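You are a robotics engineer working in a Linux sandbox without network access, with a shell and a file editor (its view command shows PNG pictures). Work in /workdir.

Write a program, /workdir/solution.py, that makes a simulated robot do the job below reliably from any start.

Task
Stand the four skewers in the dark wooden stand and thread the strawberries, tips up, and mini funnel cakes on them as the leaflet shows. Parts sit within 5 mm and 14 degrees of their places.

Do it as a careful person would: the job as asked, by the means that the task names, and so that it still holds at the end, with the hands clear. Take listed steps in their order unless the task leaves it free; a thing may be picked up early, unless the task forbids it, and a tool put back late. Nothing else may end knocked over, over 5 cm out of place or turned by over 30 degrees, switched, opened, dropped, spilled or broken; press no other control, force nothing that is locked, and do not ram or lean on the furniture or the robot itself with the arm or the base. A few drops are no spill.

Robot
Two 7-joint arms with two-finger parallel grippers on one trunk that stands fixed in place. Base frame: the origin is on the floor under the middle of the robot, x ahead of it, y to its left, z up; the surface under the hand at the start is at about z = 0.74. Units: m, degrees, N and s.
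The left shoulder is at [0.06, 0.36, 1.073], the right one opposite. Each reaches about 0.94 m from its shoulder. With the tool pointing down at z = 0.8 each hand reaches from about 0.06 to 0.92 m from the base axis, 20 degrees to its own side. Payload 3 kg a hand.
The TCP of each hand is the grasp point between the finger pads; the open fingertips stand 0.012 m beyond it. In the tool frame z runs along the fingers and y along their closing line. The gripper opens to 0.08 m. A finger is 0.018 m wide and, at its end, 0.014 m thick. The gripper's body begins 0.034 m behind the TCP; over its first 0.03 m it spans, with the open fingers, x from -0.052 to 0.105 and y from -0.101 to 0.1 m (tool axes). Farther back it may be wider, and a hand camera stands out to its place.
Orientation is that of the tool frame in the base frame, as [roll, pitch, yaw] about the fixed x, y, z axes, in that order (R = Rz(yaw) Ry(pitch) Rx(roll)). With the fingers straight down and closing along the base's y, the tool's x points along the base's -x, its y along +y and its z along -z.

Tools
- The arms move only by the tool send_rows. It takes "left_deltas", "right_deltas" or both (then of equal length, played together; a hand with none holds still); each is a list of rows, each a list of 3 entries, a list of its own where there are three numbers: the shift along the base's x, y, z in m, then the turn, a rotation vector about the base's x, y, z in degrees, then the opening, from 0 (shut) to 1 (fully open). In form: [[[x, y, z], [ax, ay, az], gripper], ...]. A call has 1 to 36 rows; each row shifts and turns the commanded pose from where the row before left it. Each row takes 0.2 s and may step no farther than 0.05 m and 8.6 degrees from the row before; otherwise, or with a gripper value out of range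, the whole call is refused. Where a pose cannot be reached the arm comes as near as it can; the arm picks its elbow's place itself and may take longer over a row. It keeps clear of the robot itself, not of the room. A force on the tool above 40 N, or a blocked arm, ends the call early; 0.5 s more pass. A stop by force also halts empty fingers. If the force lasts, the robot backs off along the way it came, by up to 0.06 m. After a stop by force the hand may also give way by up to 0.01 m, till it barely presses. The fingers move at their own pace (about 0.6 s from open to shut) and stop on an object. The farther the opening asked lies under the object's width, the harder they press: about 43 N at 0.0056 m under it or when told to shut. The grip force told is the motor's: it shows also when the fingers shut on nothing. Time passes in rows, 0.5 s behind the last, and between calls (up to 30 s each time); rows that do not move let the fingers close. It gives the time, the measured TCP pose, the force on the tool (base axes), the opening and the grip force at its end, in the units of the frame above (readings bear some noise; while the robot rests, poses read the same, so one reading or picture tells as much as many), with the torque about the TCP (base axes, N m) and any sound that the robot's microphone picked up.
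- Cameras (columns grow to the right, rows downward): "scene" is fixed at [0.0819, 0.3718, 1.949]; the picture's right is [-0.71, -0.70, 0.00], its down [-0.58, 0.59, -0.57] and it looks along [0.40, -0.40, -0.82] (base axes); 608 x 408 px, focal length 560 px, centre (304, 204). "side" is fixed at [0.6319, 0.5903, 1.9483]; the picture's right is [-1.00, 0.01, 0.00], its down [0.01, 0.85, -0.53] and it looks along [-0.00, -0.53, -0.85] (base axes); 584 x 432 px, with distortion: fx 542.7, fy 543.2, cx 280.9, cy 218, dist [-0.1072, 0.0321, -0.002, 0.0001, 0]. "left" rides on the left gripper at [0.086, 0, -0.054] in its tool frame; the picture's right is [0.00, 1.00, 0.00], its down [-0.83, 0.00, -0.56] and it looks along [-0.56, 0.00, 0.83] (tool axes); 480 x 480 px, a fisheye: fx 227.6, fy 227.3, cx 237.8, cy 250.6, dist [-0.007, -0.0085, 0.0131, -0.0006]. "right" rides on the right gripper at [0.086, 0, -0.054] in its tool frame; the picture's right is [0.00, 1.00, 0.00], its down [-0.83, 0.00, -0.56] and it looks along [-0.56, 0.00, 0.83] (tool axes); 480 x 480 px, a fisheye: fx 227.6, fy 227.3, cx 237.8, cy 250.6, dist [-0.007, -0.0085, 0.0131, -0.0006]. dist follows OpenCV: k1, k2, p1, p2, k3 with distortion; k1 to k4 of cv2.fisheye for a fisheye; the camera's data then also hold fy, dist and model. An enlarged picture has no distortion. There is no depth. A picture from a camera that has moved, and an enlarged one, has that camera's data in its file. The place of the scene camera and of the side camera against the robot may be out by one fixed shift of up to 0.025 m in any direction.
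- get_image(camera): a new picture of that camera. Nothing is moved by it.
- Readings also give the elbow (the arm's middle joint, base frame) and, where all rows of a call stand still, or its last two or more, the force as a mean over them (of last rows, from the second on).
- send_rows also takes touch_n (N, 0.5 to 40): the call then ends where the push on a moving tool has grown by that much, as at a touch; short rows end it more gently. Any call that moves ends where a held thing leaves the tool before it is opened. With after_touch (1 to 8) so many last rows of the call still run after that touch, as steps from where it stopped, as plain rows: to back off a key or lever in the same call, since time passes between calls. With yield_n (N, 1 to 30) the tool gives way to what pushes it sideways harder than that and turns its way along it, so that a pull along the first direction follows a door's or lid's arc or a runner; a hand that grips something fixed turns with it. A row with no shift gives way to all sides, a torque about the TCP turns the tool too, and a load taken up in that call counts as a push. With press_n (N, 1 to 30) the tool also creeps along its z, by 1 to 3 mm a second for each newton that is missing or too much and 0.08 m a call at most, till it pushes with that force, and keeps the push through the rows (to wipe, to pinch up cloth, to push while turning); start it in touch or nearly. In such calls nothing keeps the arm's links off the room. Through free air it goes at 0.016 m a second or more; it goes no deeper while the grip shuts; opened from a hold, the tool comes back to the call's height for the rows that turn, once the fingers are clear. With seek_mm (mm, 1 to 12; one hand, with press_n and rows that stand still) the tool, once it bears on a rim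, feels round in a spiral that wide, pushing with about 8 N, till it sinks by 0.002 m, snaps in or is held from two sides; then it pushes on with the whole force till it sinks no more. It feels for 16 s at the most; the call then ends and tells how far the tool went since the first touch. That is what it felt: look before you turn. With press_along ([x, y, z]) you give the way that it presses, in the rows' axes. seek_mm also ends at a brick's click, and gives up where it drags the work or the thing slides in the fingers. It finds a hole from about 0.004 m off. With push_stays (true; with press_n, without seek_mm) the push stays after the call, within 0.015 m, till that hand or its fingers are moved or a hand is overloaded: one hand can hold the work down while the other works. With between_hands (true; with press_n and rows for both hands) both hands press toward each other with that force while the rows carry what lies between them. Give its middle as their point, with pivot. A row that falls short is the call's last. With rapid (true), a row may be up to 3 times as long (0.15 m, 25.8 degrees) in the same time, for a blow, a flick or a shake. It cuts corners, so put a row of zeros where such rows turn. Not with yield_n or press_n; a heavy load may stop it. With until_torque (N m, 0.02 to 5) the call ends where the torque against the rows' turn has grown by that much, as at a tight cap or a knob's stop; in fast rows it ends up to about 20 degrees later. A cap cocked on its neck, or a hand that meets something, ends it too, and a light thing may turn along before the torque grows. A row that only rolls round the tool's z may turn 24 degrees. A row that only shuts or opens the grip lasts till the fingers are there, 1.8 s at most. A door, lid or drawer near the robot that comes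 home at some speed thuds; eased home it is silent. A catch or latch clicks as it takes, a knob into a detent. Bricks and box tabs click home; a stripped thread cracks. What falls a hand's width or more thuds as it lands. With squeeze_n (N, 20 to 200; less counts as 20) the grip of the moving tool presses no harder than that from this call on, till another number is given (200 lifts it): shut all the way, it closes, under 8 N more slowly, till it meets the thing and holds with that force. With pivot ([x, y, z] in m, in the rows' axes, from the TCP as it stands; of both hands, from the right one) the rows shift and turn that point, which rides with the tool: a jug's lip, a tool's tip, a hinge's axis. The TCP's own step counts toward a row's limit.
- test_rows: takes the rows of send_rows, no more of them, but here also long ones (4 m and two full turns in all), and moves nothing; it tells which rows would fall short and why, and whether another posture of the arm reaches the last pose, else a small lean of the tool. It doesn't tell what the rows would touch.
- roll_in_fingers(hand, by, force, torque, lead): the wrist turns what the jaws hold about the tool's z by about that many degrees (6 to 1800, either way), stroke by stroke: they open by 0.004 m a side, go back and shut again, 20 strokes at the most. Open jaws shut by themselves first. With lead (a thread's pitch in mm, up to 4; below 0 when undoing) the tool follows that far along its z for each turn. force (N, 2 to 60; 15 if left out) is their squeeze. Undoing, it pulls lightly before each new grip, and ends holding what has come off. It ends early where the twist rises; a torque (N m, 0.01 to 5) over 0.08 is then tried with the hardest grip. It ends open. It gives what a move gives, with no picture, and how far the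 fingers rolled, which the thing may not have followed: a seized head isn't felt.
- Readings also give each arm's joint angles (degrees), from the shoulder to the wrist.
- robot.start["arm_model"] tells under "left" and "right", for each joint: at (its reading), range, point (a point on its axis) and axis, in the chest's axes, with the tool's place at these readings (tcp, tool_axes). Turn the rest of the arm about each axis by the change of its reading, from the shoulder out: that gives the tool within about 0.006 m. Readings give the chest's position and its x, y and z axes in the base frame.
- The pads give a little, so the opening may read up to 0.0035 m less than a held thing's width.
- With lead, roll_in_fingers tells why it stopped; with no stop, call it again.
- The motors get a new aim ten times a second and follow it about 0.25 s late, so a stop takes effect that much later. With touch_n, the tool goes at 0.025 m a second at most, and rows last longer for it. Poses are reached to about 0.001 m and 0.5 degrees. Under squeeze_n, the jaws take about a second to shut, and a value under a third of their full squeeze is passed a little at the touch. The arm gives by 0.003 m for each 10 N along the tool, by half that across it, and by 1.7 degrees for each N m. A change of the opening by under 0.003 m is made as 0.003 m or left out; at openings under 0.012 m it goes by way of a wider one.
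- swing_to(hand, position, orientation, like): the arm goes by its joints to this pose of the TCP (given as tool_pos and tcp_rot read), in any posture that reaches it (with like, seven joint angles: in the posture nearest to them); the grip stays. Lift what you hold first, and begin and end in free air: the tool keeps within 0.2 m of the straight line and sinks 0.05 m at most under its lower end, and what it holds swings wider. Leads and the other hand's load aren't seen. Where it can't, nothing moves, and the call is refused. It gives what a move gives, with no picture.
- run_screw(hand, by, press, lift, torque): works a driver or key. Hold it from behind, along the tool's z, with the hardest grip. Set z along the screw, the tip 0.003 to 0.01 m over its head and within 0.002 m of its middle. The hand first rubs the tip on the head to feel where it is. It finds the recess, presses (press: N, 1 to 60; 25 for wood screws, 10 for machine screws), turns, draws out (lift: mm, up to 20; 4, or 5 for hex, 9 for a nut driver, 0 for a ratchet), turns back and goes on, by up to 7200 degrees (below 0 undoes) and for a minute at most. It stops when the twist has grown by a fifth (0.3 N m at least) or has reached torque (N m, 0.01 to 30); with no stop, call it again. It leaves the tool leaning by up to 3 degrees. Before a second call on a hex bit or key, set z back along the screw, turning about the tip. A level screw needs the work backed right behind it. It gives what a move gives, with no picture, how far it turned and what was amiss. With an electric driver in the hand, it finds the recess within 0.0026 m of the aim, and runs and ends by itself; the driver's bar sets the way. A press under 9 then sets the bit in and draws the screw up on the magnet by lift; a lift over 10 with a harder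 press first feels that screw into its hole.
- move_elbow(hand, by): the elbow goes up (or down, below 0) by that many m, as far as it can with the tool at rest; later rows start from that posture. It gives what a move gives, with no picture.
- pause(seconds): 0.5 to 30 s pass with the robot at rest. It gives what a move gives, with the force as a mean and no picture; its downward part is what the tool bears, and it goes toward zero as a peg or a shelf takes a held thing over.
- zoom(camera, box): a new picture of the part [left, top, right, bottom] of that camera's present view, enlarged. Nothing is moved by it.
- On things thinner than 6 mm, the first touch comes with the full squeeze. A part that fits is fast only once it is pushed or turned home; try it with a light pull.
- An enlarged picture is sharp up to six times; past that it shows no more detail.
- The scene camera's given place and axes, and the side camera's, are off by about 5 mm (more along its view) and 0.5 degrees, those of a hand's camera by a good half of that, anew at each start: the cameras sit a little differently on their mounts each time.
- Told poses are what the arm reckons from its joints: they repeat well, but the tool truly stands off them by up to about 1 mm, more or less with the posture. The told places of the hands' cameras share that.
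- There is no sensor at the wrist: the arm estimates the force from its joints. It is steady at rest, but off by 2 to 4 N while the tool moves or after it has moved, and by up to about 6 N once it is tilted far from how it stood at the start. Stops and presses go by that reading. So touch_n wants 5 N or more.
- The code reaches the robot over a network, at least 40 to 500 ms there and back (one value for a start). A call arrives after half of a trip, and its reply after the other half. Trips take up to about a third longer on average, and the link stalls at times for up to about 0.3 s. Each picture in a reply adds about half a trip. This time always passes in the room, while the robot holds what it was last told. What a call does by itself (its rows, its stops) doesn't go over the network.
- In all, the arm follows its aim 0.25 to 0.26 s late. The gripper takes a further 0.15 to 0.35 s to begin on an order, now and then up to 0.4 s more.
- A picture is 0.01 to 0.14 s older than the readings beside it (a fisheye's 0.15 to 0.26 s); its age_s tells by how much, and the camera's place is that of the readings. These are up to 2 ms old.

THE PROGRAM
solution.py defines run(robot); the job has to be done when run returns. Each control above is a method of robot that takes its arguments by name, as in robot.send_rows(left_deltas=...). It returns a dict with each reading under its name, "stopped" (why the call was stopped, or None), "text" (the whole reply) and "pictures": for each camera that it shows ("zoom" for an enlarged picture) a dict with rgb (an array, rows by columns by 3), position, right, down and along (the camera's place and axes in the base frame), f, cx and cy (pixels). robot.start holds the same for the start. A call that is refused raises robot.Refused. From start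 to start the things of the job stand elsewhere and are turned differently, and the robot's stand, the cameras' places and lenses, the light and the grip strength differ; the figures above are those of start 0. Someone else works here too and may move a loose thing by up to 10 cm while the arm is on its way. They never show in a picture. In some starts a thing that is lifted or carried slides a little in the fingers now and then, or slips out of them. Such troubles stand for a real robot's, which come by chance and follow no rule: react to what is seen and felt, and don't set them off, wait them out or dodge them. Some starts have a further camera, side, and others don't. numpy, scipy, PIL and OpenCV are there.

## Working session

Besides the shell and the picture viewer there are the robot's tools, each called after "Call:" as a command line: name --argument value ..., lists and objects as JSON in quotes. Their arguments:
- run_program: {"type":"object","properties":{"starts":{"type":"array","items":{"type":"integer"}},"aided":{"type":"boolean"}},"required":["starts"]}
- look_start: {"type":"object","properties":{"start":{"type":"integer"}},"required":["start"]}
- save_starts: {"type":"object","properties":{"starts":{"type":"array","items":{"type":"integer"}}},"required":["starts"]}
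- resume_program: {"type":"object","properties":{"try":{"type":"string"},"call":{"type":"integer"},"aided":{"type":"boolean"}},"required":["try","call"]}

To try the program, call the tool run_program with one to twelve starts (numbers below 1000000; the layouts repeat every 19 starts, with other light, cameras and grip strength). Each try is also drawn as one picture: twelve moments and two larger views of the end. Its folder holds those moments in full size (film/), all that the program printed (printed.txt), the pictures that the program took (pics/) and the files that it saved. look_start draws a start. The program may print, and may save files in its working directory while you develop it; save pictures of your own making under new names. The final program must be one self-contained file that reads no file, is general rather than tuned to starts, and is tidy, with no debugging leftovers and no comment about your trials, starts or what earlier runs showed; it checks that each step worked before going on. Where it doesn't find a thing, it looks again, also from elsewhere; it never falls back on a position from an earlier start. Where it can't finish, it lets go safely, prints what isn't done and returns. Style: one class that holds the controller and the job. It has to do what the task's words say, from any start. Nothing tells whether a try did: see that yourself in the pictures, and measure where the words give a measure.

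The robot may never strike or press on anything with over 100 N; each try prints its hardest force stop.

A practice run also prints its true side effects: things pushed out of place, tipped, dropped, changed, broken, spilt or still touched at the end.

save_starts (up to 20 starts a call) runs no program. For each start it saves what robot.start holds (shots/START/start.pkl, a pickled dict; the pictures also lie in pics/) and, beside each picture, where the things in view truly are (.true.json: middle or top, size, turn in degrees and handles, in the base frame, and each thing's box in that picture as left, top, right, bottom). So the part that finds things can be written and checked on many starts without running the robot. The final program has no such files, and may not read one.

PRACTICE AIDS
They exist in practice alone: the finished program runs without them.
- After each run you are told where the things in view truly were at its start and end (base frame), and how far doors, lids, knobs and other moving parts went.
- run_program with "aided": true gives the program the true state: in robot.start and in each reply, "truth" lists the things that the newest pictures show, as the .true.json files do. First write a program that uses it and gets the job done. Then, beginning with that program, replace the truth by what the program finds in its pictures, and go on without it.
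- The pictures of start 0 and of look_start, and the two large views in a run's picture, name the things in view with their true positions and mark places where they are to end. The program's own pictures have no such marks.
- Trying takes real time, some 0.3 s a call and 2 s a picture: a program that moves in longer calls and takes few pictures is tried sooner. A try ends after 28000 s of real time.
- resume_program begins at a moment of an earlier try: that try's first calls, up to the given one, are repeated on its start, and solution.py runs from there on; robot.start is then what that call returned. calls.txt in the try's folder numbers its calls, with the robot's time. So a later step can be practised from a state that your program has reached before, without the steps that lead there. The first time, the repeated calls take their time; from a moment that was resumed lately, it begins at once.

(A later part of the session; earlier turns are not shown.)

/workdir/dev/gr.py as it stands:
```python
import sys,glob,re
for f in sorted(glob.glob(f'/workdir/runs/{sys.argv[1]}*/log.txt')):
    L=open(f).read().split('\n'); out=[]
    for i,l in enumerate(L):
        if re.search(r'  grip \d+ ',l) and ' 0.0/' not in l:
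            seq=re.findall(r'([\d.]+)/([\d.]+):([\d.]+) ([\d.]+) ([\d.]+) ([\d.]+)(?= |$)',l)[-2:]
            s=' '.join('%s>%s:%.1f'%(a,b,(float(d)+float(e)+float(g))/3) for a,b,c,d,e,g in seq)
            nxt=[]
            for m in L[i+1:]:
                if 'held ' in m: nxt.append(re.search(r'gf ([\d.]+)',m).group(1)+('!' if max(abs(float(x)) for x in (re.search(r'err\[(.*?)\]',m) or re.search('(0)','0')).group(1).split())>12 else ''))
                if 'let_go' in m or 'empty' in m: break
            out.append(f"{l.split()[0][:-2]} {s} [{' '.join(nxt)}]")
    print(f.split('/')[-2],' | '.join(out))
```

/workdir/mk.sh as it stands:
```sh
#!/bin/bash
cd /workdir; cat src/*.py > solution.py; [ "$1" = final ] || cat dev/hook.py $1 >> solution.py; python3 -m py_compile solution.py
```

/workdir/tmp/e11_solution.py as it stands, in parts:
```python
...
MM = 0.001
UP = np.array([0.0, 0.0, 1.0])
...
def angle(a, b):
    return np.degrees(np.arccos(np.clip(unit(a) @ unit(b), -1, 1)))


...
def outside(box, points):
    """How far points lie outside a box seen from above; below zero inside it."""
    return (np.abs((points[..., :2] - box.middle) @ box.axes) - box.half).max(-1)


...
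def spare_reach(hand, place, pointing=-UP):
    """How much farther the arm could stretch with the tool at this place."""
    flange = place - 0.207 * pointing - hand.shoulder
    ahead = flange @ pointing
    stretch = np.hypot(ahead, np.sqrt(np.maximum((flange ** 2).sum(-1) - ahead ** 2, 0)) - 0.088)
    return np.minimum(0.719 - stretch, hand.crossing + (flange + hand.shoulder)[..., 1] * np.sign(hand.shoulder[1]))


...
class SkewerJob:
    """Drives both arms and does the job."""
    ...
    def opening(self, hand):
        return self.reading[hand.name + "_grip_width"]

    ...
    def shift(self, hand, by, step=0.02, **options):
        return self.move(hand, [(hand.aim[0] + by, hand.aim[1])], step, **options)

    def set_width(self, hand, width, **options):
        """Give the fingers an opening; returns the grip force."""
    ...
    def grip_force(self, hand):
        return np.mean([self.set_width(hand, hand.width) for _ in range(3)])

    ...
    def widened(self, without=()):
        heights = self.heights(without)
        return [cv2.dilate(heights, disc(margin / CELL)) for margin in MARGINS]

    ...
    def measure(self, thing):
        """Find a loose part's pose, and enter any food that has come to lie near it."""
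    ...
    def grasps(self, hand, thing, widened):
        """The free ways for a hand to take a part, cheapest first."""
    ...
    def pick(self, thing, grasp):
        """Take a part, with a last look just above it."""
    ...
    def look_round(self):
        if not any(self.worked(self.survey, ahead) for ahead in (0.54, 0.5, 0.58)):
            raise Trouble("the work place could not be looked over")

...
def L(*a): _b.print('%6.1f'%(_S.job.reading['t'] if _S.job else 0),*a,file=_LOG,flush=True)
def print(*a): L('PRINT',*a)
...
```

```bash
cd /workdir; python3 dev/gr.py 023 | cut -c1-900; python3 dev/gr.py 022 | cut -c1-700
cat > dev/e13.py <<'EOF'

def _exp(s):
    s.look_round()
    h=s.hands[0]; rng=np.random.default_rng(1)
    def w(x,**k):
        s.set_width(h,x*MM,**k); return s.opening(h)*1000
    def goto(x):
        m=s.opening(h)*1000
        if abs(x-m)<0.5: return m
        if abs(x-m)<2.6 or m-x>6: m=w(x+4)
        return w(x)
    used=[]
    for n in range(2):
        c=[t for t in s.loose if t.kind=='berry' and not any(t is u for u in used) and spare_reach(h,t.at)>0.03 and outside(s.board,t.at)<-0.03]
        for th in c:
            used.append(th)
            try:
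                s.measure(th)
                if angle(th.axis,UP)>1: continue
                g=[g for g in s.grasps(h,th,s.widened([th])) if g.key==(0,0)][0]
                class Stop(Exception): pass
                def stop(*a): raise Stop
                s.grip=stop
                s.pick(th,g)
            except Stop: break
            except (Trouble,IndexError) as e: L('skip',e)
        else: break
        m=w(42.5,squeeze_n=20)
        for k in range(9):
            m=w(m-4); f=s.grip_force(h)
            if f>0.35: break
            m=w(m+3)
        W=m; L('EXP W',W,f)
        d=0
        for k in range(30):
            step=[3,4,3][k%3]; mode='AAB'[k%3]
            w(W+6)
            m0=goto(W-d+step)
            a=m0-step if mode=='A' else m0-2.1
            t0=s.reading['t']; m1=w(a); f1=s.reading['right_grip_force']; dt=s.reading['t']-t0
            m2=w(a); f2=s.reading['right_grip_force']
            L(f'EXP {mode}{step} d {d} from {m0:.2f} ask {a:.2f} got {m1:.2f} {f1:.1f} {m2:.2f} {f2:.1f} dt {dt:.2f}')
            if f2>8: d-=1
            elif k%3==2 or k<3 and f2<2: d+=1
            d=min(d,4)
        w(50); s.shift(h,0.1*UP)
SkewerJob.run=_exp
EOF
./mk.sh dev/e13.py
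```

```text
023_start4 66 38.5>38.6:0.1 37.3>35.9:4.5 [4.6 4.5] | 146 38.1>38.2:0.1 37.0>37.4:1.0 [0.9 0.6] | 228 37.0>37.1:0.0 36.2>36.3:0.7 [0.6 1.0] | 319 37.7>37.8:0.3 37.0>37.1:1.1 [1.1 1.5] | 419 38.1>37.8:0.1 37.0>37.4:1.2 [1.2 1.5] | 521 37.7>37.8:0.2 37.0>37.4:1.2 [1.6 1.3] | 629 37.0>37.1:0.0 36.2>36.3:0.6 [0.6 0.6] | 712 38.1>38.2:0.1 37.0>37.4:0.7 [0.3 0.4] | 810 37.0>37.1:0.1 36.2>36.3:0.5 [1.0 0.1] | 894 38.1>37.8:0.0 37.0>37.4:1.1 [1.6 1.3] | 994 38.5>38.2:0.0 37.3>37.4:0.6 [0.5 0.8]
023_start41 52 37.5>37.5:0.1 36.5>36.6:0.5 [0.4 0.1] | 106 37.5>37.7:0.7 [0.8 0.8] | 177 36.5>36.6:0.2 35.5>35.9:1.2 [1.1 0.6] | 245 37.9>38.0:0.3 36.9>37.2:1.1 [0.9 0.5] | 326 38.0>38.0:0.0 37.0>37.2:0.9 [0.8 1.0] | 379 38.1>38.1:0.0 37.1>37.3:0.7 [0.7 0.4] | 456 38.1>38.1:0.1 37.1>37.3:0.7 [0.8 0.4] | 527 38.0>38.1:0.1 37.1>37.4:0.9 [0.9 1.3] | 589 37.5>37.7:0.9 [0.8 0.8] | 644 37.7>38.0:0.6 [0.7 0.3] | 715 38.0>38.0:0.1 37.0>37.3:0.9 [0.9 0.8] | 810 36.0>36.0:0.0 35.0>35.2:0.7 [1.3 0.2] | 895 38.0>38.0:0.1 37.0>37.2:1.2 [1.5 0.6]
023_start45 60 38.1>38.1:0.0 37.0>37.0:0.5 [0.2 0.4] | 137 38.1>38.1:0.0 37.0>37.3:0.5 [0.7 0.4] | 233 36.0>36.2:0.4 35.2>35.6:1.8 [2.2 1.3] | 312 37.6>37.8:0.3 36.8>37.0:1.1 [1.3 1.3] | 474 38.1>38.1:0.1 37.0>37.5:1.3 [1.2 0.9] | 707 38.1>38.1:0.1 37.0>37.3:0.6 [0.5 0.5] | 789 37.8>38.1:0.3 37.0>37.5:1.2 [0.6 1.1] | 864 38.1>38.1:0.0 37.0>37.3:1.1 [1.3 0.9] | 938 38.1>38.1:0.1 37.0>37.5:0.7 [0.9 0.6] | 1031 38.1>38.1:0.1 37.0>37.3:0.7 [0.9 0.8] | 1130 38.1>38.1:0.0 37.0>37.3:0.7 [0.8 0.5]
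023_start46 66 38.2>38.0:0.1 37.0>37.6:1.1 [1.1 0.7] | 253 37.4>37.6:0.0 36.7>36.9:0.7 [0.5 1.2] | 341 38.2>38.0:0.0 37.0>37.2:0.7 [0.6 0.9] | 466 37.0>37.2:0.4 36.3>37.2:1.5 [1.6 1.4]
023_start5 55 36.9>37.1:0.0 36.0>36.2:0.6 [0.2 0.9] | 189 38.0>38.0:0.2 36.9>37.4:1.0 [0.9 1.3] | 259 38.0>38.0:0.0 36.9>37.4:0.8 [0.7 1.1] | 340 38.0>38.0:0.0 36.9>37.4:0.9 [1.3 0.9] | 420 38.0>38.0:0.1 36.9>37.4:0.9 [1.0 0.6] | 492 38.0>38.0:0.0 36.9>37.4:0.5 [0.1 0.2] | 560 36.9>37.1:0.4 36.0>36.5:0.9 [1.1 0.7] | 625 38.0>38.0:0.1 36.9>37.4:0.7 [1.1 1.0] | 698 38.0>38.0:0.1 36.9>37.4:0.9 [1.3 1.0] | 781 38.0>38.0:0.0 36.9>37.4:0.5 [0.6 0.8]
023_start52 136 34.2>31.2:0.0 33.5>33.8:0.6 [0.9 0.8] | 205 37.0>37.0:0.0 36.0>36.2:0.6 [0.7 0.6] | 269 38.5>38.5:0.1 37.5>37.5:0.7 [0.5 0.3] | 350 37.5>37.7:0.2 36.8>37.2:1.1 [1.2 1.1] | 388 38.0>38.0:0.0 37.0>37.5:0.9 [1.5 0.8]
022_start38 59 37.0>37.1:0.4 36.3>36.7:1.1 [1.2 1.1] | 142 36.0>36.4:0.4 35.2>35.6:1.2 [1.4 1.2] | 234 36.7>37.1:0.4 36.0>36.4:1.4 [1.5 1.4] | 314 38.1>38.2:0.1 37.0>37.4:1.2 [1.4 1.0] | 361 38.1>38.2:0.4 37.0>37.4:1.3 [1.6 1.3 1.6] | 401 37.4>37.8:0.2 36.7>37.1:1.3 [1.4 1.0 1.2] | 451 36.3>36.4:0.0 35.2>35.6:1.3 [1.3 1.1 1.0]
022_start4 66 38.5>38.6:0.1 37.3>35.9:4.2 [4.5 4.3] | 117 38.1>38.2:0.2 37.0>37.4:0.9 [0.9 0.8 1.0] | 167 38.1>38.2:0.1 37.0>37.4:0.5 [0.5 0.3 0.6] | 240 35.4>35.5:0.4 34.6>34.7:1.2 [1.3 0.5 1.1] | 343 37.3>37.4:0.4 36.6>37.1:1.1 [1.1 0.8] | 398 37.0>37.1:0.1 35.8>35.9:0.6 [0.4 0.7 0.5] | 450 37.7>38.2:0.4 37.0>37.4:1.1 [1.5 0.6 1.0] | 497 38.1>38.2:0.1 37.0>37.4:1.0 [0.8 0.2 0.8] | 584 38.1>38.2:0.3 37.0>37.4:1.2 [1.1 0.1!] | 661 37.7>37.8:0.0 37.0>37.1:0.6 [0.8 0.4]
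022_start41 52 37.5>37.5:0.1 36.5>36.7:0.9 [0.8 0.5] | 114 37.7>37.7:0.1 36.7>36.9:1.0 [1.0 1.2] | 166 36.4>36.4:0.0 35.4>35.6:0.5 [0.9 0.1 0.9] | 199 37.6>37.8:0.6 [0.6 0.6 0.9] | 238 37.8>37.8:0.3 36.8>37.1:1.4 [1.5 0.5 0.9] | 308 37.1>37.1:0.1 36.1>36.3:0.5 [0.8 0.6] | 394 37.0>37.0:0.1 36.0>36.2:0.8 [0.7 0.6]
022_start46 67 38.2>38.0:0.1 37.0>37.6:1.1 [1.1 0.6] | 131 38.6>38.4:0.1 37.4>38.0:1.2 [0.9 1.0 0.9] | 195 37.8>38.0:0.1 37.0>37.2:1.1 [0.9 0.7 1.0] | 270 35.9>36.1:0.0 35.1>35.3:0.7 [1.1 0.8 0.6] | 385 35.9>36.5:0.3 35.1>35.7:1.9 [1.5 1.7] | 483 37.4>37.6:0.3 36.7>37.2:1.0 [1.0 1.3] | 582 37.0>36.9:0.1 35.9>36.5:0.8 [0.5 0.8]
022_start5 78 36.9>37.1:0.0 36.0>36.2:0.8 [0.8 0.3] | 146 38.0>38.0:0.1 36.9>37.4:0.9 [0.9 1.0] | 201 36.0>36.0:0.3 35.1>35.7:0.9 [0.7 1.0 0.8] | 242 38.6>38.6:0.1 37.5>37.7:0.8 [0.7 0.3 0.5] | 289 37.8>37.7:0.1 36.9>37.1:0.8 [0.9 1.3 1.0] | 409 36.9>37.1:0.1 36.0>36.2:0.5 [0.5 0.7] | 450 38.0>38.0:0.2 37.2>37.7:1.6 [1.8 1.2 1.4] | 488 38.6>38.6:0.1 37.5>37.7:0.9 [0.9 0.5 1.0] | 542 36.9>36.8:0.2 36.0>36.2:1.2 [1.4 1.1 1.0]
022_start52 48 38.0>38.0:0.0 37.0>36.2:4.2 [4.2 3.7] | 79 38.0>38.0:0.6 [0.2 0.0! 0.0!] | 157 38.0>38.0:0.1 37.0>37.2:0.6 [0.4 0.5] | 252 37.0>37.0:0.1 36.0>36.2:0.6 [0.3 0.4] | 327 36.5>36.5:0.0 35.5>35.7:1.0 [1.3 1.3] | 369 37.8>38.0:0.3 37.0>37.5:1.4 [2.0 1.7 0.9] | 403 38.5>38.5:0.0 37.5>37.7:0.6 [0.5 0.3 0.1] | 447 36.8>36.7:0.0 35.8>36.0:0.6 [0.4 0.9 0.4]
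```

Call:
run_program --starts '[41,40,38]' --aided true

```text
start 41: the program ran to its end; ended at 229 s after 191 calls; force stops 0; side effects: skewer berry broken; picture: runs/032_start41/film.png
truly, at the start (base frame, m): bamboo skewer middle [0.55, 0.075, 0.818], turned -90.0 degrees; cored strawberry middle [0.592, 0.445, 0.756], turned -7.0 degrees; mini funnel cake middle [0.472, -0.238, 0.748], turned 162.0 degrees; cored strawberry middle [0.558, 0.166, 0.769], turned -137.0 degrees; bamboo skewer middle [0.55, 0.005, 0.818], turned -90.0 degrees; mini funnel cake middle [0.573, -0.35, 0.76], turned -94.0 degrees; cored strawberry middle [0.582, 0.29, 0.769], turned 159.0 degrees; mini funnel cake middle [0.592, -0.487, 0.748], turned -79.0 degrees; bamboo skewer middle [0.55, -0.065, 0.818], turned -90.0 degrees; mini funnel cake middle [0.608, -0.246, 0.76], turned 80.0 degrees; cored strawberry middle [0.733, 0.371, 0.769], turned 167.0 degrees; mini funnel cake middle [0.78, -0.38, 0.76], turned 33.0 degrees; bamboo skewer middle [0.55, -0.135, 0.818], turned -90.0 degrees; cored strawberry middle [0.652, 0.308, 0.769], turned 33.0 degrees; mini funnel cake middle [0.78, -0.273, 0.76], turned -48.0 degrees; cored strawberry middle [0.659, 0.38, 0.769], turned 17.0 degrees
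truly, at the end (base frame, m): bamboo skewer middle [0.55, 0.075, 0.818], turned -90.0 degrees; cored strawberry middle [0.592, 0.445, 0.756], turned -7.0 degrees; mini funnel cake middle [0.472, -0.238, 0.748], turned 162.0 degrees; cored strawberry middle [0.558, 0.166, 0.769], turned -135.0 degrees; bamboo skewer middle [0.55, 0.005, 0.818], turned -90.0 degrees; mini funnel cake middle [0.573, -0.35, 0.76], turned -94.0 degrees; cored strawberry middle [0.582, 0.29, 0.769], turned 159.0 degrees; mini funnel cake middle [0.592, -0.487, 0.748], turned -79.0 degrees; bamboo skewer middle [0.55, -0.065, 0.818], turned -90.0 degrees; mini funnel cake middle [0.608, -0.246, 0.76], turned 80.0 degrees; cored strawberry middle [0.733, 0.371, 0.769], turned 167.0 degrees; mini funnel cake middle [0.78, -0.38, 0.76], turned 33.0 degrees; bamboo skewer middle [0.55, -0.135, 0.818], turned -90.0 degrees; cored strawberry middle [0.652, 0.308, 0.769], turned 33.0 degrees; mini funnel cake middle [0.78, -0.273, 0.76], turned -48.0 degrees; cored strawberry middle [0.659, 0.38, 0.769], turned 17.0 degrees

start 40: the program ran to its end; ended at 24 s after 22 calls; force stops 0; side effects: none; picture: runs/032_start40/film.png
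truly, at the start (base frame, m): bamboo skewer middle [0.55, 0.025, 0.818], turned -90.0 degrees; cored strawberry middle [0.485, 0.178, 0.763], turned 59.0 degrees; mini funnel cake middle [0.463, -0.22, 0.748], turned 159.0 degrees; cored strawberry middle [0.477, 0.082, 0.757], turned -48.0 degrees; bamboo skewer middle [0.55, -0.045, 0.818], turned -90.0 degrees; mini funnel cake middle [0.602, -0.373, 0.76], turned -23.0 degrees; cored strawberry middle [0.603, 0.366, 0.763], turned -56.0 degrees; mini funnel cake middle [0.609, -0.522, 0.756], turned 65.0 degrees; bamboo skewer middle [0.55, -0.115, 0.818], turned -90.0 degrees; mini funnel cake middle [0.72, -0.308, 0.76], turned -100.0 degrees; cored strawberry middle [0.767, 0.326, 0.769], turned -56.0 degrees; mini funnel cake middle [0.774, -0.43, 0.76], turned -64.0 degrees; bamboo skewer middle [0.55, -0.185, 0.818], turned -90.0 degrees; cored strawberry middle [0.624, 0.217, 0.769], turned 155.0 degrees; mini funnel cake middle [0.708, -0.52, 0.757], turned 67.0 degrees; cored strawberry middle [0.7, 0.169, 0.769], turned -17.0 degrees
truly, at the end (base frame, m): bamboo skewer middle [0.55, 0.025, 0.818], turned -90.0 degrees; cored strawberry middle [0.485, 0.178, 0.763], turned 59.0 degrees; mini funnel cake middle [0.463, -0.22, 0.748], turned 159.0 degrees; cored strawberry middle [0.477, 0.082, 0.757], turned -48.0 degrees; bamboo skewer middle [0.55, -0.045, 0.818], turned -90.0 degrees; mini funnel cake middle [0.602, -0.373, 0.76], turned -23.0 degrees; cored strawberry middle [0.603, 0.366, 0.763], turned -56.0 degrees; mini funnel cake middle [0.609, -0.522, 0.756], turned 65.0 degrees; bamboo skewer middle [0.55, -0.115, 0.818], turned -90.0 degrees; mini funnel cake middle [0.72, -0.308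, 0.76], turned -100.0 degrees; cored strawberry middle [0.767, 0.326, 0.769], turned -56.0 degrees; mini funnel cake middle [0.774, -0.43, 0.76], turned -64.0 degrees; bamboo skewer middle [0.55, -0.185, 0.818], turned -90.0 degrees; cored strawberry middle [0.624, 0.217, 0.769], turned 155.0 degrees; mini funnel cake middle [0.708, -0.52, 0.757], turned 67.0 degrees; cored strawberry middle [0.7, 0.169, 0.769], turned -17.0 degrees

start 38: the program ran to its end; ended at 475 s after 367 calls; force stops 0; side effects: none; picture: runs/032_start38/film.png
truly, at the start (base frame, m): bamboo skewer middle [0.6, -0.075, 0.818], turned -90.0 degrees; cored strawberry middle [0.533, 0.02, 0.763], turned -136.0 degrees; mini funnel cake middle [0.516, -0.332, 0.748], turned -106.0 degrees; cored strawberry middle [0.621, 0.041, 0.769], turned 99.0 degrees; bamboo skewer middle [0.6, -0.145, 0.818], turned -90.0 degrees; mini funnel cake middle [0.588, -0.445, 0.76], turned -175.0 degrees; cored strawberry middle [0.64, 0.246, 0.769], turned -172.0 degrees; mini funnel cake middle [0.652, -0.533, 0.76], turned -157.0 degrees; bamboo skewer middle [0.6, -0.215, 0.818], turned -90.0 degrees; mini funnel cake middle [0.666, -0.423, 0.76], turned 102.0 degrees; cored strawberry middle [0.842, 0.081, 0.769], turned 72.0 degrees; mini funnel cake middle [0.843, -0.496, 0.76], turned -36.0 degrees; bamboo skewer middle [0.6, -0.285, 0.818], turned -90.0 degrees; cored strawberry middle [0.683, 0.046, 0.769], turned -7.0 degrees; mini funnel cake middle [0.737, -0.597, 0.76], turned -48.0 degrees; cored strawberry middle [0.767, 0.141, 0.769], turned -138.0 degrees
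truly, at the end (base frame, m): bamboo skewer middle [0.6, -0.075, 0.818], turned -90.0 degrees; cored strawberry middle [0.533, 0.02, 0.763], turned -136.0 degrees; mini funnel cake middle [0.516, -0.332, 0.748], turned -106.0 degrees; cored strawberry middle [0.621, 0.041, 0.769], turned 100.0 degrees; bamboo skewer middle [0.6, -0.145, 0.818], turned -90.0 degrees; mini funnel cake middle [0.588, -0.445, 0.76], turned -175.0 degrees; cored strawberry middle [0.64, 0.246, 0.769], turned -172.0 degrees; mini funnel cake middle [0.652, -0.533, 0.76], turned -157.0 degrees; bamboo skewer middle [0.6, -0.215, 0.818], turned -90.0 degrees; mini funnel cake middle [0.666, -0.423, 0.76], turned 102.0 degrees; cored strawberry middle [0.842, 0.081, 0.769], turned 72.0 degrees; mini funnel cake middle [0.843, -0.496, 0.76], turned -36.0 degrees; bamboo skewer middle [0.6, -0.285, 0.818], turned -90.0 degrees; cored strawberry middle [0.683, 0.046, 0.769], turned -7.0 degrees; mini funnel cake middle [0.737, -0.597, 0.76], turned -48.0 degrees; cored strawberry middle [0.767, 0.141, 0.769], turned -138.0 degrees
```

```bash
cd /workdir; for s in 41 38; do echo == $s; grep 'EXP\|!\|skip' runs/032_start$s/log.txt | sed 's/ *[0-9.]* EXP //; s/from //; s/ask //; s/got /> /' | cut -c1-100; done
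```

```text
== 41
W 36.7 0.5666666666666667
A3 d 0 39.70 36.70 > 36.90 0.7 36.90 0.1 dt 1.50
A4 d 1 39.80 35.80 > 36.10 1.0 36.10 1.4 dt 1.00
B3 d 2 38.10 36.00 > 35.70 2.3 35.70 1.7 dt 1.00
A3 d 3 37.70 34.70 > 35.50 2.4 35.50 2.9 dt 1.50
A4 d 3 37.50 33.50 > 34.80 5.2 34.80 4.9 dt 1.50
B3 d 3 36.90 34.80 > 35.00 4.4 35.00 3.9 dt 1.50
A3 d 4 34.80 31.80 > 33.20 9.4 33.20 9.3 dt 1.90
A4 d 3 37.20 33.20 > 34.30 3.7 34.30 4.8 dt 1.00
B3 d 3 36.30 34.20 > 34.30 3.6 34.30 3.2 dt 1.00
A3 d 4 35.50 32.50 > 33.50 7.8 33.50 7.3 dt 1.40
A4 d 4 36.50 32.50 > 33.90 5.7 33.90 5.5 dt 1.30
B3 d 4 35.90 33.80 > 34.10 4.6 34.10 4.6 dt 1.50
A3 d 4 36.10 33.10 > 33.90 5.5 33.90 5.2 dt 1.40
A4 d 4 36.90 32.90 > 34.10 5.0 34.10 4.5 dt 1.50
 139.6    ! send_rows stopped in row 1 (right hand): the held thing left the tool; the commanded pos
B3 d 4 36.10 34.00 > 34.20 3.8 34.20 3.9 dt 0.90
A3 d 4 36.20 33.20 > 34.20 3.7 34.20 3.6 dt 1.50
A4 d 4 37.20 33.20 > 34.20 4.4 34.20 3.2 dt 1.10
B3 d 4 35.40 33.30 > 33.80 4.7 33.80 5.2 dt 1.30
A3 d 4 35.70 32.70 > 33.50 6.5 33.50 6.5 dt 1.50
A4 d 4 36.60 32.60 > 33.90 4.5 33.90 4.9 dt 1.00
B3 d 4 35.90 33.80 > 34.00 4.1 34.00 4.8 dt 1.40
A3 d 4 36.00 33.00 > 33.70 5.0 33.70 5.2 dt 1.00
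A4 d 4 37.70 33.70 > 34.40 2.3 34.40 2.4 dt 1.10
B3 d 4 35.60 33.50 > 33.80 4.3 33.80 4.8 dt 1.30
 195.8    ! send_rows stopped in row 2 (right hand): the held thing left the tool; the commanded pos
A3 d 4 35.70 32.70 > 29.10 21.8 32.70 0.0 dt 1.40
A4 d 4 37.70 33.70 > 33.70 0.1 33.70 0.0 dt 1.00
B3 d 4 35.70 33.60 > 32.70 0.1 32.70 0.0 dt 1.40
A3 d 4 35.70 32.70 > 32.70 0.1 32.70 0.1 dt 1.00
A4 d 4 37.70 33.70 > 33.70 0.1 33.70 0.1 dt 1.00
B3 d 4 35.70 33.60 > 32.70 0.1 32.70 0.0 dt 1.40
== 38
W 37.1 0.6
A3 d 0 40.30 37.30 > 37.40 0.5 37.40 0.1 dt 1.20
A4 d 1 40.30 36.30 > 36.70 0.7 36.70 1.6 dt 1.50
  72.6    ! send_rows stopped in row 2 (right hand): the held thing left the tool; the commanded pos
B3 d 2 37.80 35.70 > 32.40 17.4 35.60 0.0 dt 1.30
A3 d 3 36.70 33.70 > 34.60 2.0 34.60 1.9 dt 1.60
A4 d 3 38.50 34.50 > 34.60 0.9 34.60 0.9 dt 1.60
B3 d 3 36.70 34.60 > 34.60 1.8 34.60 1.7 dt 1.00
A3 d 4 36.40 33.40 > 34.20 2.5 34.20 2.3 dt 1.60
A4 d 4 37.40 33.40 > 34.20 2.7 34.20 2.5 dt 1.60
 109.3    ! send_rows stopped in row 2 (right hand): the held thing left the tool; the commanded pos
B3 d 4 36.40 34.30 > 34.20 2.3 34.20 2.6 dt 1.20
A3 d 4 36.00 33.00 > 34.20 2.5 34.20 2.9 dt 1.00
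A4 d 4 37.10 33.10 > 34.20 3.0 34.20 2.7 dt 1.50
B3 d 4 36.00 33.90 > 34.20 2.8 34.20 2.9 dt 1.60
A3 d 4 36.00 33.00 > 34.20 2.2 34.20 2.8 dt 1.10
A4 d 4 37.10 33.10 > 34.20 3.1 34.20 3.0 dt 1.10
B3 d 4 36.00 33.90 > 34.20 3.7 34.20 2.9 dt 1.10
A3 d 4 36.00 33.00 > 34.20 3.2 34.20 2.8 dt 1.60
A4 d 4 37.10 33.10 > 34.20 3.2 34.20 3.0 dt 1.60
B3 d 4 36.00 33.90 > 34.20 2.1 34.20 3.0 dt 1.10
A3 d 4 36.00 33.00 > 34.20 3.0 34.20 2.6 dt 1.10
A4 d 4 37.10 33.10 > 34.20 2.4 34.20 2.3 dt 1.10
B3 d 4 36.00 33.90 > 34.20 2.3 34.20 2.9 dt 1.50
A3 d 4 36.00 33.00 > 34.20 2.8 34.20 2.7 dt 1.00
A4 d 4 37.10 33.10 > 34.20 2.7 34.20 2.9 dt 1.00
B3 d 4 36.00 33.90 > 34.20 2.4 34.20 3.1 dt 1.10
A3 d 4 36.00 33.00 > 34.20 2.5 34.20 2.5 dt 1.10
A4 d 4 37.10 33.10 > 34.20 3.1 34.20 3.3 dt 1.10
B3 d 4 36.00 33.90 > 34.20 2.8 34.20 3.7 dt 1.10
A3 d 4 36.00 33.00 > 34.20 2.5 34.20 3.1 dt 1.60
A4 d 4 37.10 33.10 > 34.20 2.8 34.20 2.7 dt 1.60
B3 d 4 36.00 33.90 > 34.20 2.1 34.20 2.9 dt 1.00
W 36.4 0.5666666666666668
A3 d 0 39.20 36.20 > 36.40 0.1 36.40 0.1 dt 1.60
A4 d 1 39.20 35.20 > 35.60 1.4 35.60 1.2 dt 1.30
B3 d 2 37.80 35.70 > 35.30 2.3 35.30 3.0 dt 1.10
A3 d 3 36.40 33.40 > 34.90 4.1 34.90 4.1 dt 1.00
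A4 d 3 37.80 33.80 > 34.90 3.1 34.90 3.5 dt 1.40
 310.9    ! send_rows stopped in row 2 (right hand): the held thing left the tool; the commanded pos
B3 d 3 36.40 34.30 > 33.50 24.8 34.20 0.1 dt 1.30
A3 d 4 35.30 32.30 > 33.50 2.9 33.50 2.0 dt 1.60
A4 d 4 36.40 32.40 > 33.50 3.1 33.50 2.3 dt 1.50
 331.9    ! send_rows stopped in row 2 (right hand): the held thing left the tool; the commanded pos
B3 d 4 35.60 33.50 > 33.50 3.2 33.50 2.7 dt 1.40
A3 d 4 35.60 32.60 > 33.50 2.9 33.50 3.0 dt 1.60
A4 d 4 36.40 32.40 > 33.50 2.8 33.50 2.4 dt 1.30
 351.8    ! send_rows stopped in row 2 (right hand): the held thing left the tool; the commanded pos
B3 d 4 35.60 33.50 > 33.50 2.1 33.50 2.7 dt 1.40
A3 d 4 35.60 32.60 > 33.50 2.9 33.50 2.6 dt 1.50
A4 d 4 36.40 32.40 > 33.50 2.7 33.50 3.1 dt 1.40
 370.9    ! send_rows stopped in row 2 (right hand): the held thing left the tool; the commanded pos
B3 d 4 35.60 33.50 > 33.50 2.3 33.50 2.9 dt 1.30
A3 d 4 35.60 32.60 > 33.50 3.0 33.50 3.0 dt 1.10
A4 d 4 36.40 32.40 > 33.50 2.9 33.50 2.8 dt 1.30
 390.1    ! send_rows stopped in row 2 (right hand): the held thing left the tool; the commanded pos
B3 d 4 35.60 33.50 > 33.50 3.4 33.50 3.1 dt 1.30
A3 d 4 35.60 32.60 > 33.50 2.5 33.50 2.6 dt 1.60
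A4 d 4 36.40 32.40 > 33.50 3.2 33.50 2.2 dt 1.30
 409.3    ! send_rows stopped in row 2 (right hand): the held thing left the tool; the commanded pos
B3 d 4 35.60 33.50 > 33.50 3.0 33.50 3.8 dt 1.30
A3 d 4 35.60 32.60 > 33.50 2.9 33.50 2.8 dt 1.50
A4 d 4 36.40 32.40 > 33.50 2.6 33.50 3.0 dt 1.30
 429.7    ! send_rows stopped in row 2 (right hand): the held thing left the tool; the commanded pos
B3 d 4 35.60 33.50 > 33.50 3.0 33.50 3.1 dt 1.30
A3 d 4 35.60 32.60 > 33.50 3.0 33.50 3.0 dt 1.00
A4 d 4 36.40 32.40 > 33.50 2.2 33.50 2.7 dt 1.50
 449.9    ! send_rows stopped in row 2 (right hand): the held thing left the tool; the commanded pos
B3 d 4 35.60 33.50 > 33.50 2.4 33.50 2.5 dt 1.40
A3 d 4 35.60 32.60 > 33.50 2.8 33.50 2.1 dt 1.60
A4 d 4 36.40 32.40 > 33.50 2.6 33.50 3.1 dt 1.50
 469.3    ! send_rows stopped in row 2 (right hand): the held thing left the tool; the commanded pos
B3 d 4 35.60 33.50 > 33.50 2.5 33.50 2.5 dt 1.30
```

```bash
cd /workdir; sed -n 490,497p runs/023_start41/calls.txt | cut -c1-300; grep -n -B8 -A3 'gf 1[0-9]\.\|broken' runs/023_start41/log.txt | cut -c1-220 | head -40; grep -n ' 7[0-4]\.[0-9]' runs/032_start38/calls.txt | cut -c1-200 | head; python3 - <<'EOF'
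import glob,re,collections
C=collections.Counter()
for f in glob.glob('/workdir/runs/02[23]*/log.txt')+glob.glob('/workdir/runs/015*/log.txt'):
    for l in open(f):
        if re.search(r'  grip \d+ ',l) and ' 0.0/' not in l:
            for a,b,c in re.findall(r'([\d.]+)/([\d.]+):([\d.]+)',l):
                C[(round(float(b)-float(a)),float(c)>0.4)]+=1
print(sorted(C.items()))
EOF
```

```text
490 644.1 s zoom
491 645.7 s send_rows
492 645.8 s zoom
493 650.8 s send_rows
494 653.8 s send_rows
495 654.7 s send_rows
496 655.6 s send_rows
497 657.0 s send_rows
55:55 71.1 s send_rows
56:56 72.6 s send_rows
57:57 73.9 s send_rows
[((-3, True), 1), ((-2, True), 2), ((-1, False), 13), ((-1, True), 4), ((0, False), 526), ((0, True), 145), ((1, True), 16)]
```

```bash
cd /workdir; awk '$1>640 && $1<662' runs/023_start41/log.txt | cut -c1-260; python3 - <<'EOF'
import glob,re,collections
for f in sorted(glob.glob('/workdir/runs/02[23]*/log.txt')+glob.glob('/workdir/runs/015*/log.txt')):
    for l in open(f):
        if re.search(r'  grip \d+ ',l) and ' 0.0/' not in l:
            T=re.findall(r'([\d.]+)/([\d.]+):([\d.]+)',l)
            if any(round(float(b)-float(a))<0 for a,b,c in T): print(f.split('/')[-2],l.split()[0],' '.join('%s/%s:%s'%t+('*' if round(float(t[1])-float(t[0]))<0 else '') for t in T))
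EOF
ls runs/032_start38 runs/032_start38/* | head -30
```

```text
 644.1   grip 5 42.5/41.7:0.1 37.7/38.0:0.7 0.7 0.4 0.7
 644.1   held 173 berry[ 5.6 -0.  16.9] ax[-20.    0.  -53.7] g1.039 m0.96 first 0.96 d [-0.2 -0.   0. ] gf 0.7 w 0.038  err[-0.1  0.   0.3] tilt 0
 645.7   held 174 berry[ 5.5 -0.  17.4] ax[-20.9   0.1 -53.3] g1.039 m0.86 first 0.86 d [-0.3 -0.   0.6] gf 0.3 w 0.038  err[ 0.4 -0.6 -0.4] tilt 0
 645.7 set_down 
 653.8 let_go 
 657.0 survey 
015_start40 233.1 42.5/41.6:0.0* 37.6/37.8:0.0 40.8/40.8:0.0 36.8/37.0:0.9
015_start40 369.1 51.6/51.6:0.0 54.6/54.5:0.0 50.5/48.3:1.8* 54.3/54.3:0.0 50.3/50.2:0.0
015_start45 824.1 37.8/37.8:0.1 40.8/40.8:0.1 36.8/36.7:0.0 39.7/39.7:0.2 35.7/35.1:4.0*
015_start52 961.9 52.5/52.5:0.1 55.5/55.5:0.0 51.5/51.5:0.2 54.5/54.5:0.1 50.5/49.0:1.5*
022_start38 401.5 42.5/41.4:0.1* 37.4/37.8:0.6 40.8/40.7:0.0 36.7/37.1:1.0
022_start4 66.6 42.5/42.5:0.0 38.5/38.6:0.1 41.6/41.3:0.1 37.3/35.9:4.2*
022_start4 450.8 42.5/41.7:0.0* 37.7/38.2:0.7 41.2/41.0:0.1 37.0/37.4:0.8
022_start4 661.3 42.5/41.7:0.1* 37.7/37.8:0.1 40.8/41.0:0.1 37.0/37.1:0.0
022_start41 114.3 42.5/41.7:0.1* 37.7/37.7:0.0 40.7/40.7:0.1 36.7/36.9:0.9
022_start41 199.4 42.5/41.6:0.0* 37.6/37.8:0.6
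022_start41 238.2 42.5/41.8:0.1* 37.8/37.8:0.1 40.8/40.8:0.0 36.8/37.1:0.5
022_start52 48.4 42.5/42.0:0.2 38.0/38.0:0.5 41.0/41.0:0.1 37.0/36.2:4.1*
023_start4 66.6 42.5/42.5:0.0 38.5/38.6:0.1 41.6/41.3:0.0 37.3/35.9:3.5*
023_start4 319.5 42.5/41.7:0.1* 37.7/37.8:0.0 40.8/41.0:0.0 37.0/37.1:0.7
023_start4 521.8 42.5/41.7:0.0* 37.7/37.8:0.5 40.8/41.0:0.0 37.0/37.4:1.3
023_start41 106.6 42.5/41.5:0.1* 37.5/37.7:0.7
023_start41 245.1 42.5/41.9:0.1* 37.9/38.0:0.1 41.0/40.9:0.1 36.9/37.2:0.7
023_start41 589.5 42.5/41.5:0.1* 37.5/37.7:0.6
023_start41 644.1 42.5/41.7:0.1* 37.7/38.0:0.7
023_start52 136.7 35.3/35.2:0.2 38.2/38.2:0.0 34.2/31.2:17.0* 37.5/37.5:0.1 33.5/33.8:0.2
runs/032_start38/calls.txt
runs/032_start38/film.png
runs/032_start38/log.txt
runs/032_start38/printed.txt
runs/032_start38/solution.py
runs/032_start38/views.pkl

runs/032_start38:
calls.txt
film
film.png
log.txt
pics
printed.txt
solution.py
views.pkl

runs/032_start38/film:
00_0s.png
01_24s.png
02_50s.png
03_79s.png
04_101s.png
05_126s.png
06_158s.png
07_197s.png
08_244s.png
09_320s.png
10_395s.png
11_475s.png
```

```bash
cd /workdir; cat > dev/expbase.py <<'EOF'

class Stop(Exception): pass
def _to_berry(s,used,kind='berry'):
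    def stop(*a): raise Stop
    s.grip=stop
    for th in [t for t in s.loose if t.kind==kind and not any(t is u for u in used) and outside(s.board,t.at)<-0.03]:
        used.append(th)
        try:
            s.measure(th)
            if angle(th.axis,UP)>1: continue
            g=min([g for h in s.hands for g in s.grasps(h,th,s.widened([th])) if g.key==(0,0)],key=lambda g:g.cost)
            s.pick(th,g)
        except Stop: return g.hand
        except (Trouble,ValueError) as e: L('skip',e)
EOF
cat > dev/e14.py <<'EOF'

def _exp(s):
    s.look_round()
    rng=np.random.default_rng(int(s.holes[0][1]*1e4)%1000); used=[]
    def w(x,**k):
        s.set_width(h,x*MM,**k); return s.opening(h)*1000
    F=lambda: s.reading[h.name+'_grip_force']
    h=s.hands[0]
    for sq in (200,20):
        m=w(45,squeeze_n=sq); out=[]
        for k in range(14):
            a=m+(-1)**(k+1)*rng.uniform(3,6); m=w(a); out.append('%.1f/%.1f'%(a,m))
        L('EXP air',sq,' '.join(out))
    for n in range(2):
        h=_to_berry(s,used)
        if not h: break
        m=w(42.5,squeeze_n=20)
        for k in range(9):
            m=w(m-4); f=s.grip_force(h)
            if f>0.35: break
            m=w(m+3)
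        W=h.width*1000; L('EXP W',W,m,f)
        for block in range(8):
            sq=(200,20)[block%2]; out=[]
            for k in range(12):
                a=W-(k%2)
                m0=w(a+4,squeeze_n=sq); t0=s.reading['t']; m=w(a); f=F()
                out.append('%.1f>%.1f/%.1f:%.1f'%(m0,a,m,f))
                if f>7: W-=2
            L('EXP',sq,' '.join(out))
        w(50); s.shift(h,0.1*UP)
SkewerJob.run=_exp
EOF
./mk.sh "dev/expbase.py dev/e14.py"
```

```text
(no output)
```

Call:
run_program --starts '[41,40,38]'

```text
start 41: the program ran to its end; ended at 651 s after 501 calls; force stops 0; side effects: skewer berry broken; skewer berry broken; picture: runs/033_start41/film.png
truly, at the start (base frame, m): bamboo skewer middle [0.55, 0.075, 0.818], turned -90.0 degrees; cored strawberry middle [0.592, 0.445, 0.756], turned -7.0 degrees; mini funnel cake middle [0.472, -0.238, 0.748], turned 162.0 degrees; cored strawberry middle [0.558, 0.166, 0.769], turned -137.0 degrees; bamboo skewer middle [0.55, 0.005, 0.818], turned -90.0 degrees; mini funnel cake middle [0.573, -0.35, 0.76], turned -94.0 degrees; cored strawberry middle [0.582, 0.29, 0.769], turned 159.0 degrees; mini funnel cake middle [0.592, -0.487, 0.748], turned -79.0 degrees; bamboo skewer middle [0.55, -0.065, 0.818], turned -90.0 degrees; mini funnel cake middle [0.608, -0.246, 0.76], turned 80.0 degrees; cored strawberry middle [0.733, 0.371, 0.769], turned 167.0 degrees; mini funnel cake middle [0.78, -0.38, 0.76], turned 33.0 degrees; bamboo skewer middle [0.55, -0.135, 0.818], turned -90.0 degrees; cored strawberry middle [0.652, 0.308, 0.769], turned 33.0 degrees; mini funnel cake middle [0.78, -0.273, 0.76], turned -48.0 degrees; cored strawberry middle [0.659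, 0.38, 0.769], turned 17.0 degrees
truly, at the end (base frame, m): bamboo skewer middle [0.55, 0.075, 0.818], turned -90.0 degrees; cored strawberry middle [0.592, 0.445, 0.756], turned -7.0 degrees; mini funnel cake middle [0.472, -0.238, 0.748], turned 162.0 degrees; cored strawberry middle [0.558, 0.166, 0.769], turned -137.0 degrees; bamboo skewer middle [0.55, 0.005, 0.818], turned -90.0 degrees; mini funnel cake middle [0.573, -0.35, 0.76], turned -94.0 degrees; cored strawberry middle [0.582, 0.29, 0.769], turned 156.0 degrees; mini funnel cake middle [0.592, -0.487, 0.748], turned -79.0 degrees; bamboo skewer middle [0.55, -0.065, 0.818], turned -90.0 degrees; mini funnel cake middle [0.608, -0.246, 0.76], turned 80.0 degrees; cored strawberry middle [0.733, 0.371, 0.769], turned 167.0 degrees; mini funnel cake middle [0.78, -0.38, 0.76], turned 33.0 degrees; bamboo skewer middle [0.55, -0.135, 0.818], turned -90.0 degrees; cored strawberry middle [0.652, 0.308, 0.769], turned 32.0 degrees; mini funnel cake middle [0.78, -0.273, 0.76], turned -48.0 degrees; cored strawberry middle [0.659, 0.38, 0.769], turned 17.0 degrees

start 40: the program ran to its end; ended at 647 s after 491 calls; force stops 0; side effects: none; picture: runs/033_start40/film.png
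truly, at the start (base frame, m): bamboo skewer middle [0.55, 0.025, 0.818], turned -90.0 degrees; cored strawberry middle [0.485, 0.178, 0.763], turned 59.0 degrees; mini funnel cake middle [0.463, -0.22, 0.748], turned 159.0 degrees; cored strawberry middle [0.477, 0.082, 0.757], turned -48.0 degrees; bamboo skewer middle [0.55, -0.045, 0.818], turned -90.0 degrees; mini funnel cake middle [0.602, -0.373, 0.76], turned -23.0 degrees; cored strawberry middle [0.603, 0.366, 0.763], turned -56.0 degrees; mini funnel cake middle [0.609, -0.522, 0.756], turned 65.0 degrees; bamboo skewer middle [0.55, -0.115, 0.818], turned -90.0 degrees; mini funnel cake middle [0.72, -0.308, 0.76], turned -100.0 degrees; cored strawberry middle [0.767, 0.326, 0.769], turned -56.0 degrees; mini funnel cake middle [0.774, -0.43, 0.76], turned -64.0 degrees; bamboo skewer middle [0.55, -0.185, 0.818], turned -90.0 degrees; cored strawberry middle [0.624, 0.217, 0.769], turned 155.0 degrees; mini funnel cake middle [0.708, -0.52, 0.757], turned 67.0 degrees; cored strawberry middle [0.7, 0.169, 0.769], turned -17.0 degrees
truly, at the end (base frame, m): bamboo skewer middle [0.55, 0.025, 0.818], turned -90.0 degrees; cored strawberry middle [0.484, 0.178, 0.763], turned 57.0 degrees; mini funnel cake middle [0.463, -0.22, 0.748], turned 159.0 degrees; cored strawberry middle [0.477, 0.082, 0.757], turned -48.0 degrees; bamboo skewer middle [0.55, -0.045, 0.818], turned -90.0 degrees; mini funnel cake middle [0.602, -0.373, 0.76], turned -23.0 degrees; cored strawberry middle [0.602, 0.367, 0.763], turned -57.0 degrees; mini funnel cake middle [0.609, -0.523, 0.756], turned 65.0 degrees; bamboo skewer middle [0.55, -0.115, 0.818], turned -90.0 degrees; mini funnel cake middle [0.72, -0.308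, 0.76], turned -100.0 degrees; cored strawberry middle [0.767, 0.326, 0.769], turned -56.0 degrees; mini funnel cake middle [0.774, -0.43, 0.76], turned -64.0 degrees; bamboo skewer middle [0.55, -0.185, 0.818], turned -90.0 degrees; cored strawberry middle [0.625, 0.217, 0.769], turned 154.0 degrees; mini funnel cake middle [0.708, -0.52, 0.756], turned 68.0 degrees; cored strawberry middle [0.7, 0.169, 0.769], turned -17.0 degrees

start 38: the program ran to its end; ended at 664 s after 482 calls; force stops 0; side effects: none; picture: runs/033_start38/film.png
truly, at the start (base frame, m): bamboo skewer middle [0.6, -0.075, 0.818], turned -90.0 degrees; cored strawberry middle [0.533, 0.02, 0.763], turned -136.0 degrees; mini funnel cake middle [0.516, -0.332, 0.748], turned -106.0 degrees; cored strawberry middle [0.621, 0.041, 0.769], turned 99.0 degrees; bamboo skewer middle [0.6, -0.145, 0.818], turned -90.0 degrees; mini funnel cake middle [0.588, -0.445, 0.76], turned -175.0 degrees; cored strawberry middle [0.64, 0.246, 0.769], turned -172.0 degrees; mini funnel cake middle [0.652, -0.533, 0.76], turned -157.0 degrees; bamboo skewer middle [0.6, -0.215, 0.818], turned -90.0 degrees; mini funnel cake middle [0.666, -0.423, 0.76], turned 102.0 degrees; cored strawberry middle [0.842, 0.081, 0.769], turned 72.0 degrees; mini funnel cake middle [0.843, -0.496, 0.76], turned -36.0 degrees; bamboo skewer middle [0.6, -0.285, 0.818], turned -90.0 degrees; cored strawberry middle [0.683, 0.046, 0.769], turned -7.0 degrees; mini funnel cake middle [0.737, -0.597, 0.76], turned -48.0 degrees; cored strawberry middle [0.767, 0.141, 0.769], turned -138.0 degrees
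truly, at the end (base frame, m): bamboo skewer middle [0.6, -0.075, 0.818], turned -90.0 degrees; cored strawberry middle [0.532, 0.02, 0.763], turned -136.0 degrees; mini funnel cake middle [0.516, -0.332, 0.748], turned -106.0 degrees; cored strawberry middle [0.621, 0.04, 0.769], turned 100.0 degrees; bamboo skewer middle [0.6, -0.145, 0.818], turned -90.0 degrees; mini funnel cake middle [0.588, -0.445, 0.76], turned -175.0 degrees; cored strawberry middle [0.64, 0.246, 0.769], turned -172.0 degrees; mini funnel cake middle [0.652, -0.533, 0.76], turned -157.0 degrees; bamboo skewer middle [0.6, -0.215, 0.818], turned -90.0 degrees; mini funnel cake middle [0.666, -0.423, 0.76], turned 102.0 degrees; cored strawberry middle [0.842, 0.081, 0.769], turned 72.0 degrees; mini funnel cake middle [0.843, -0.496, 0.76], turned -36.0 degrees; bamboo skewer middle [0.6, -0.285, 0.818], turned -90.0 degrees; cored strawberry middle [0.683, 0.046, 0.769], turned -7.0 degrees; mini funnel cake middle [0.737, -0.597, 0.76], turned -48.0 degrees; cored strawberry middle [0.767, 0.141, 0.769], turned -138.0 degrees
```

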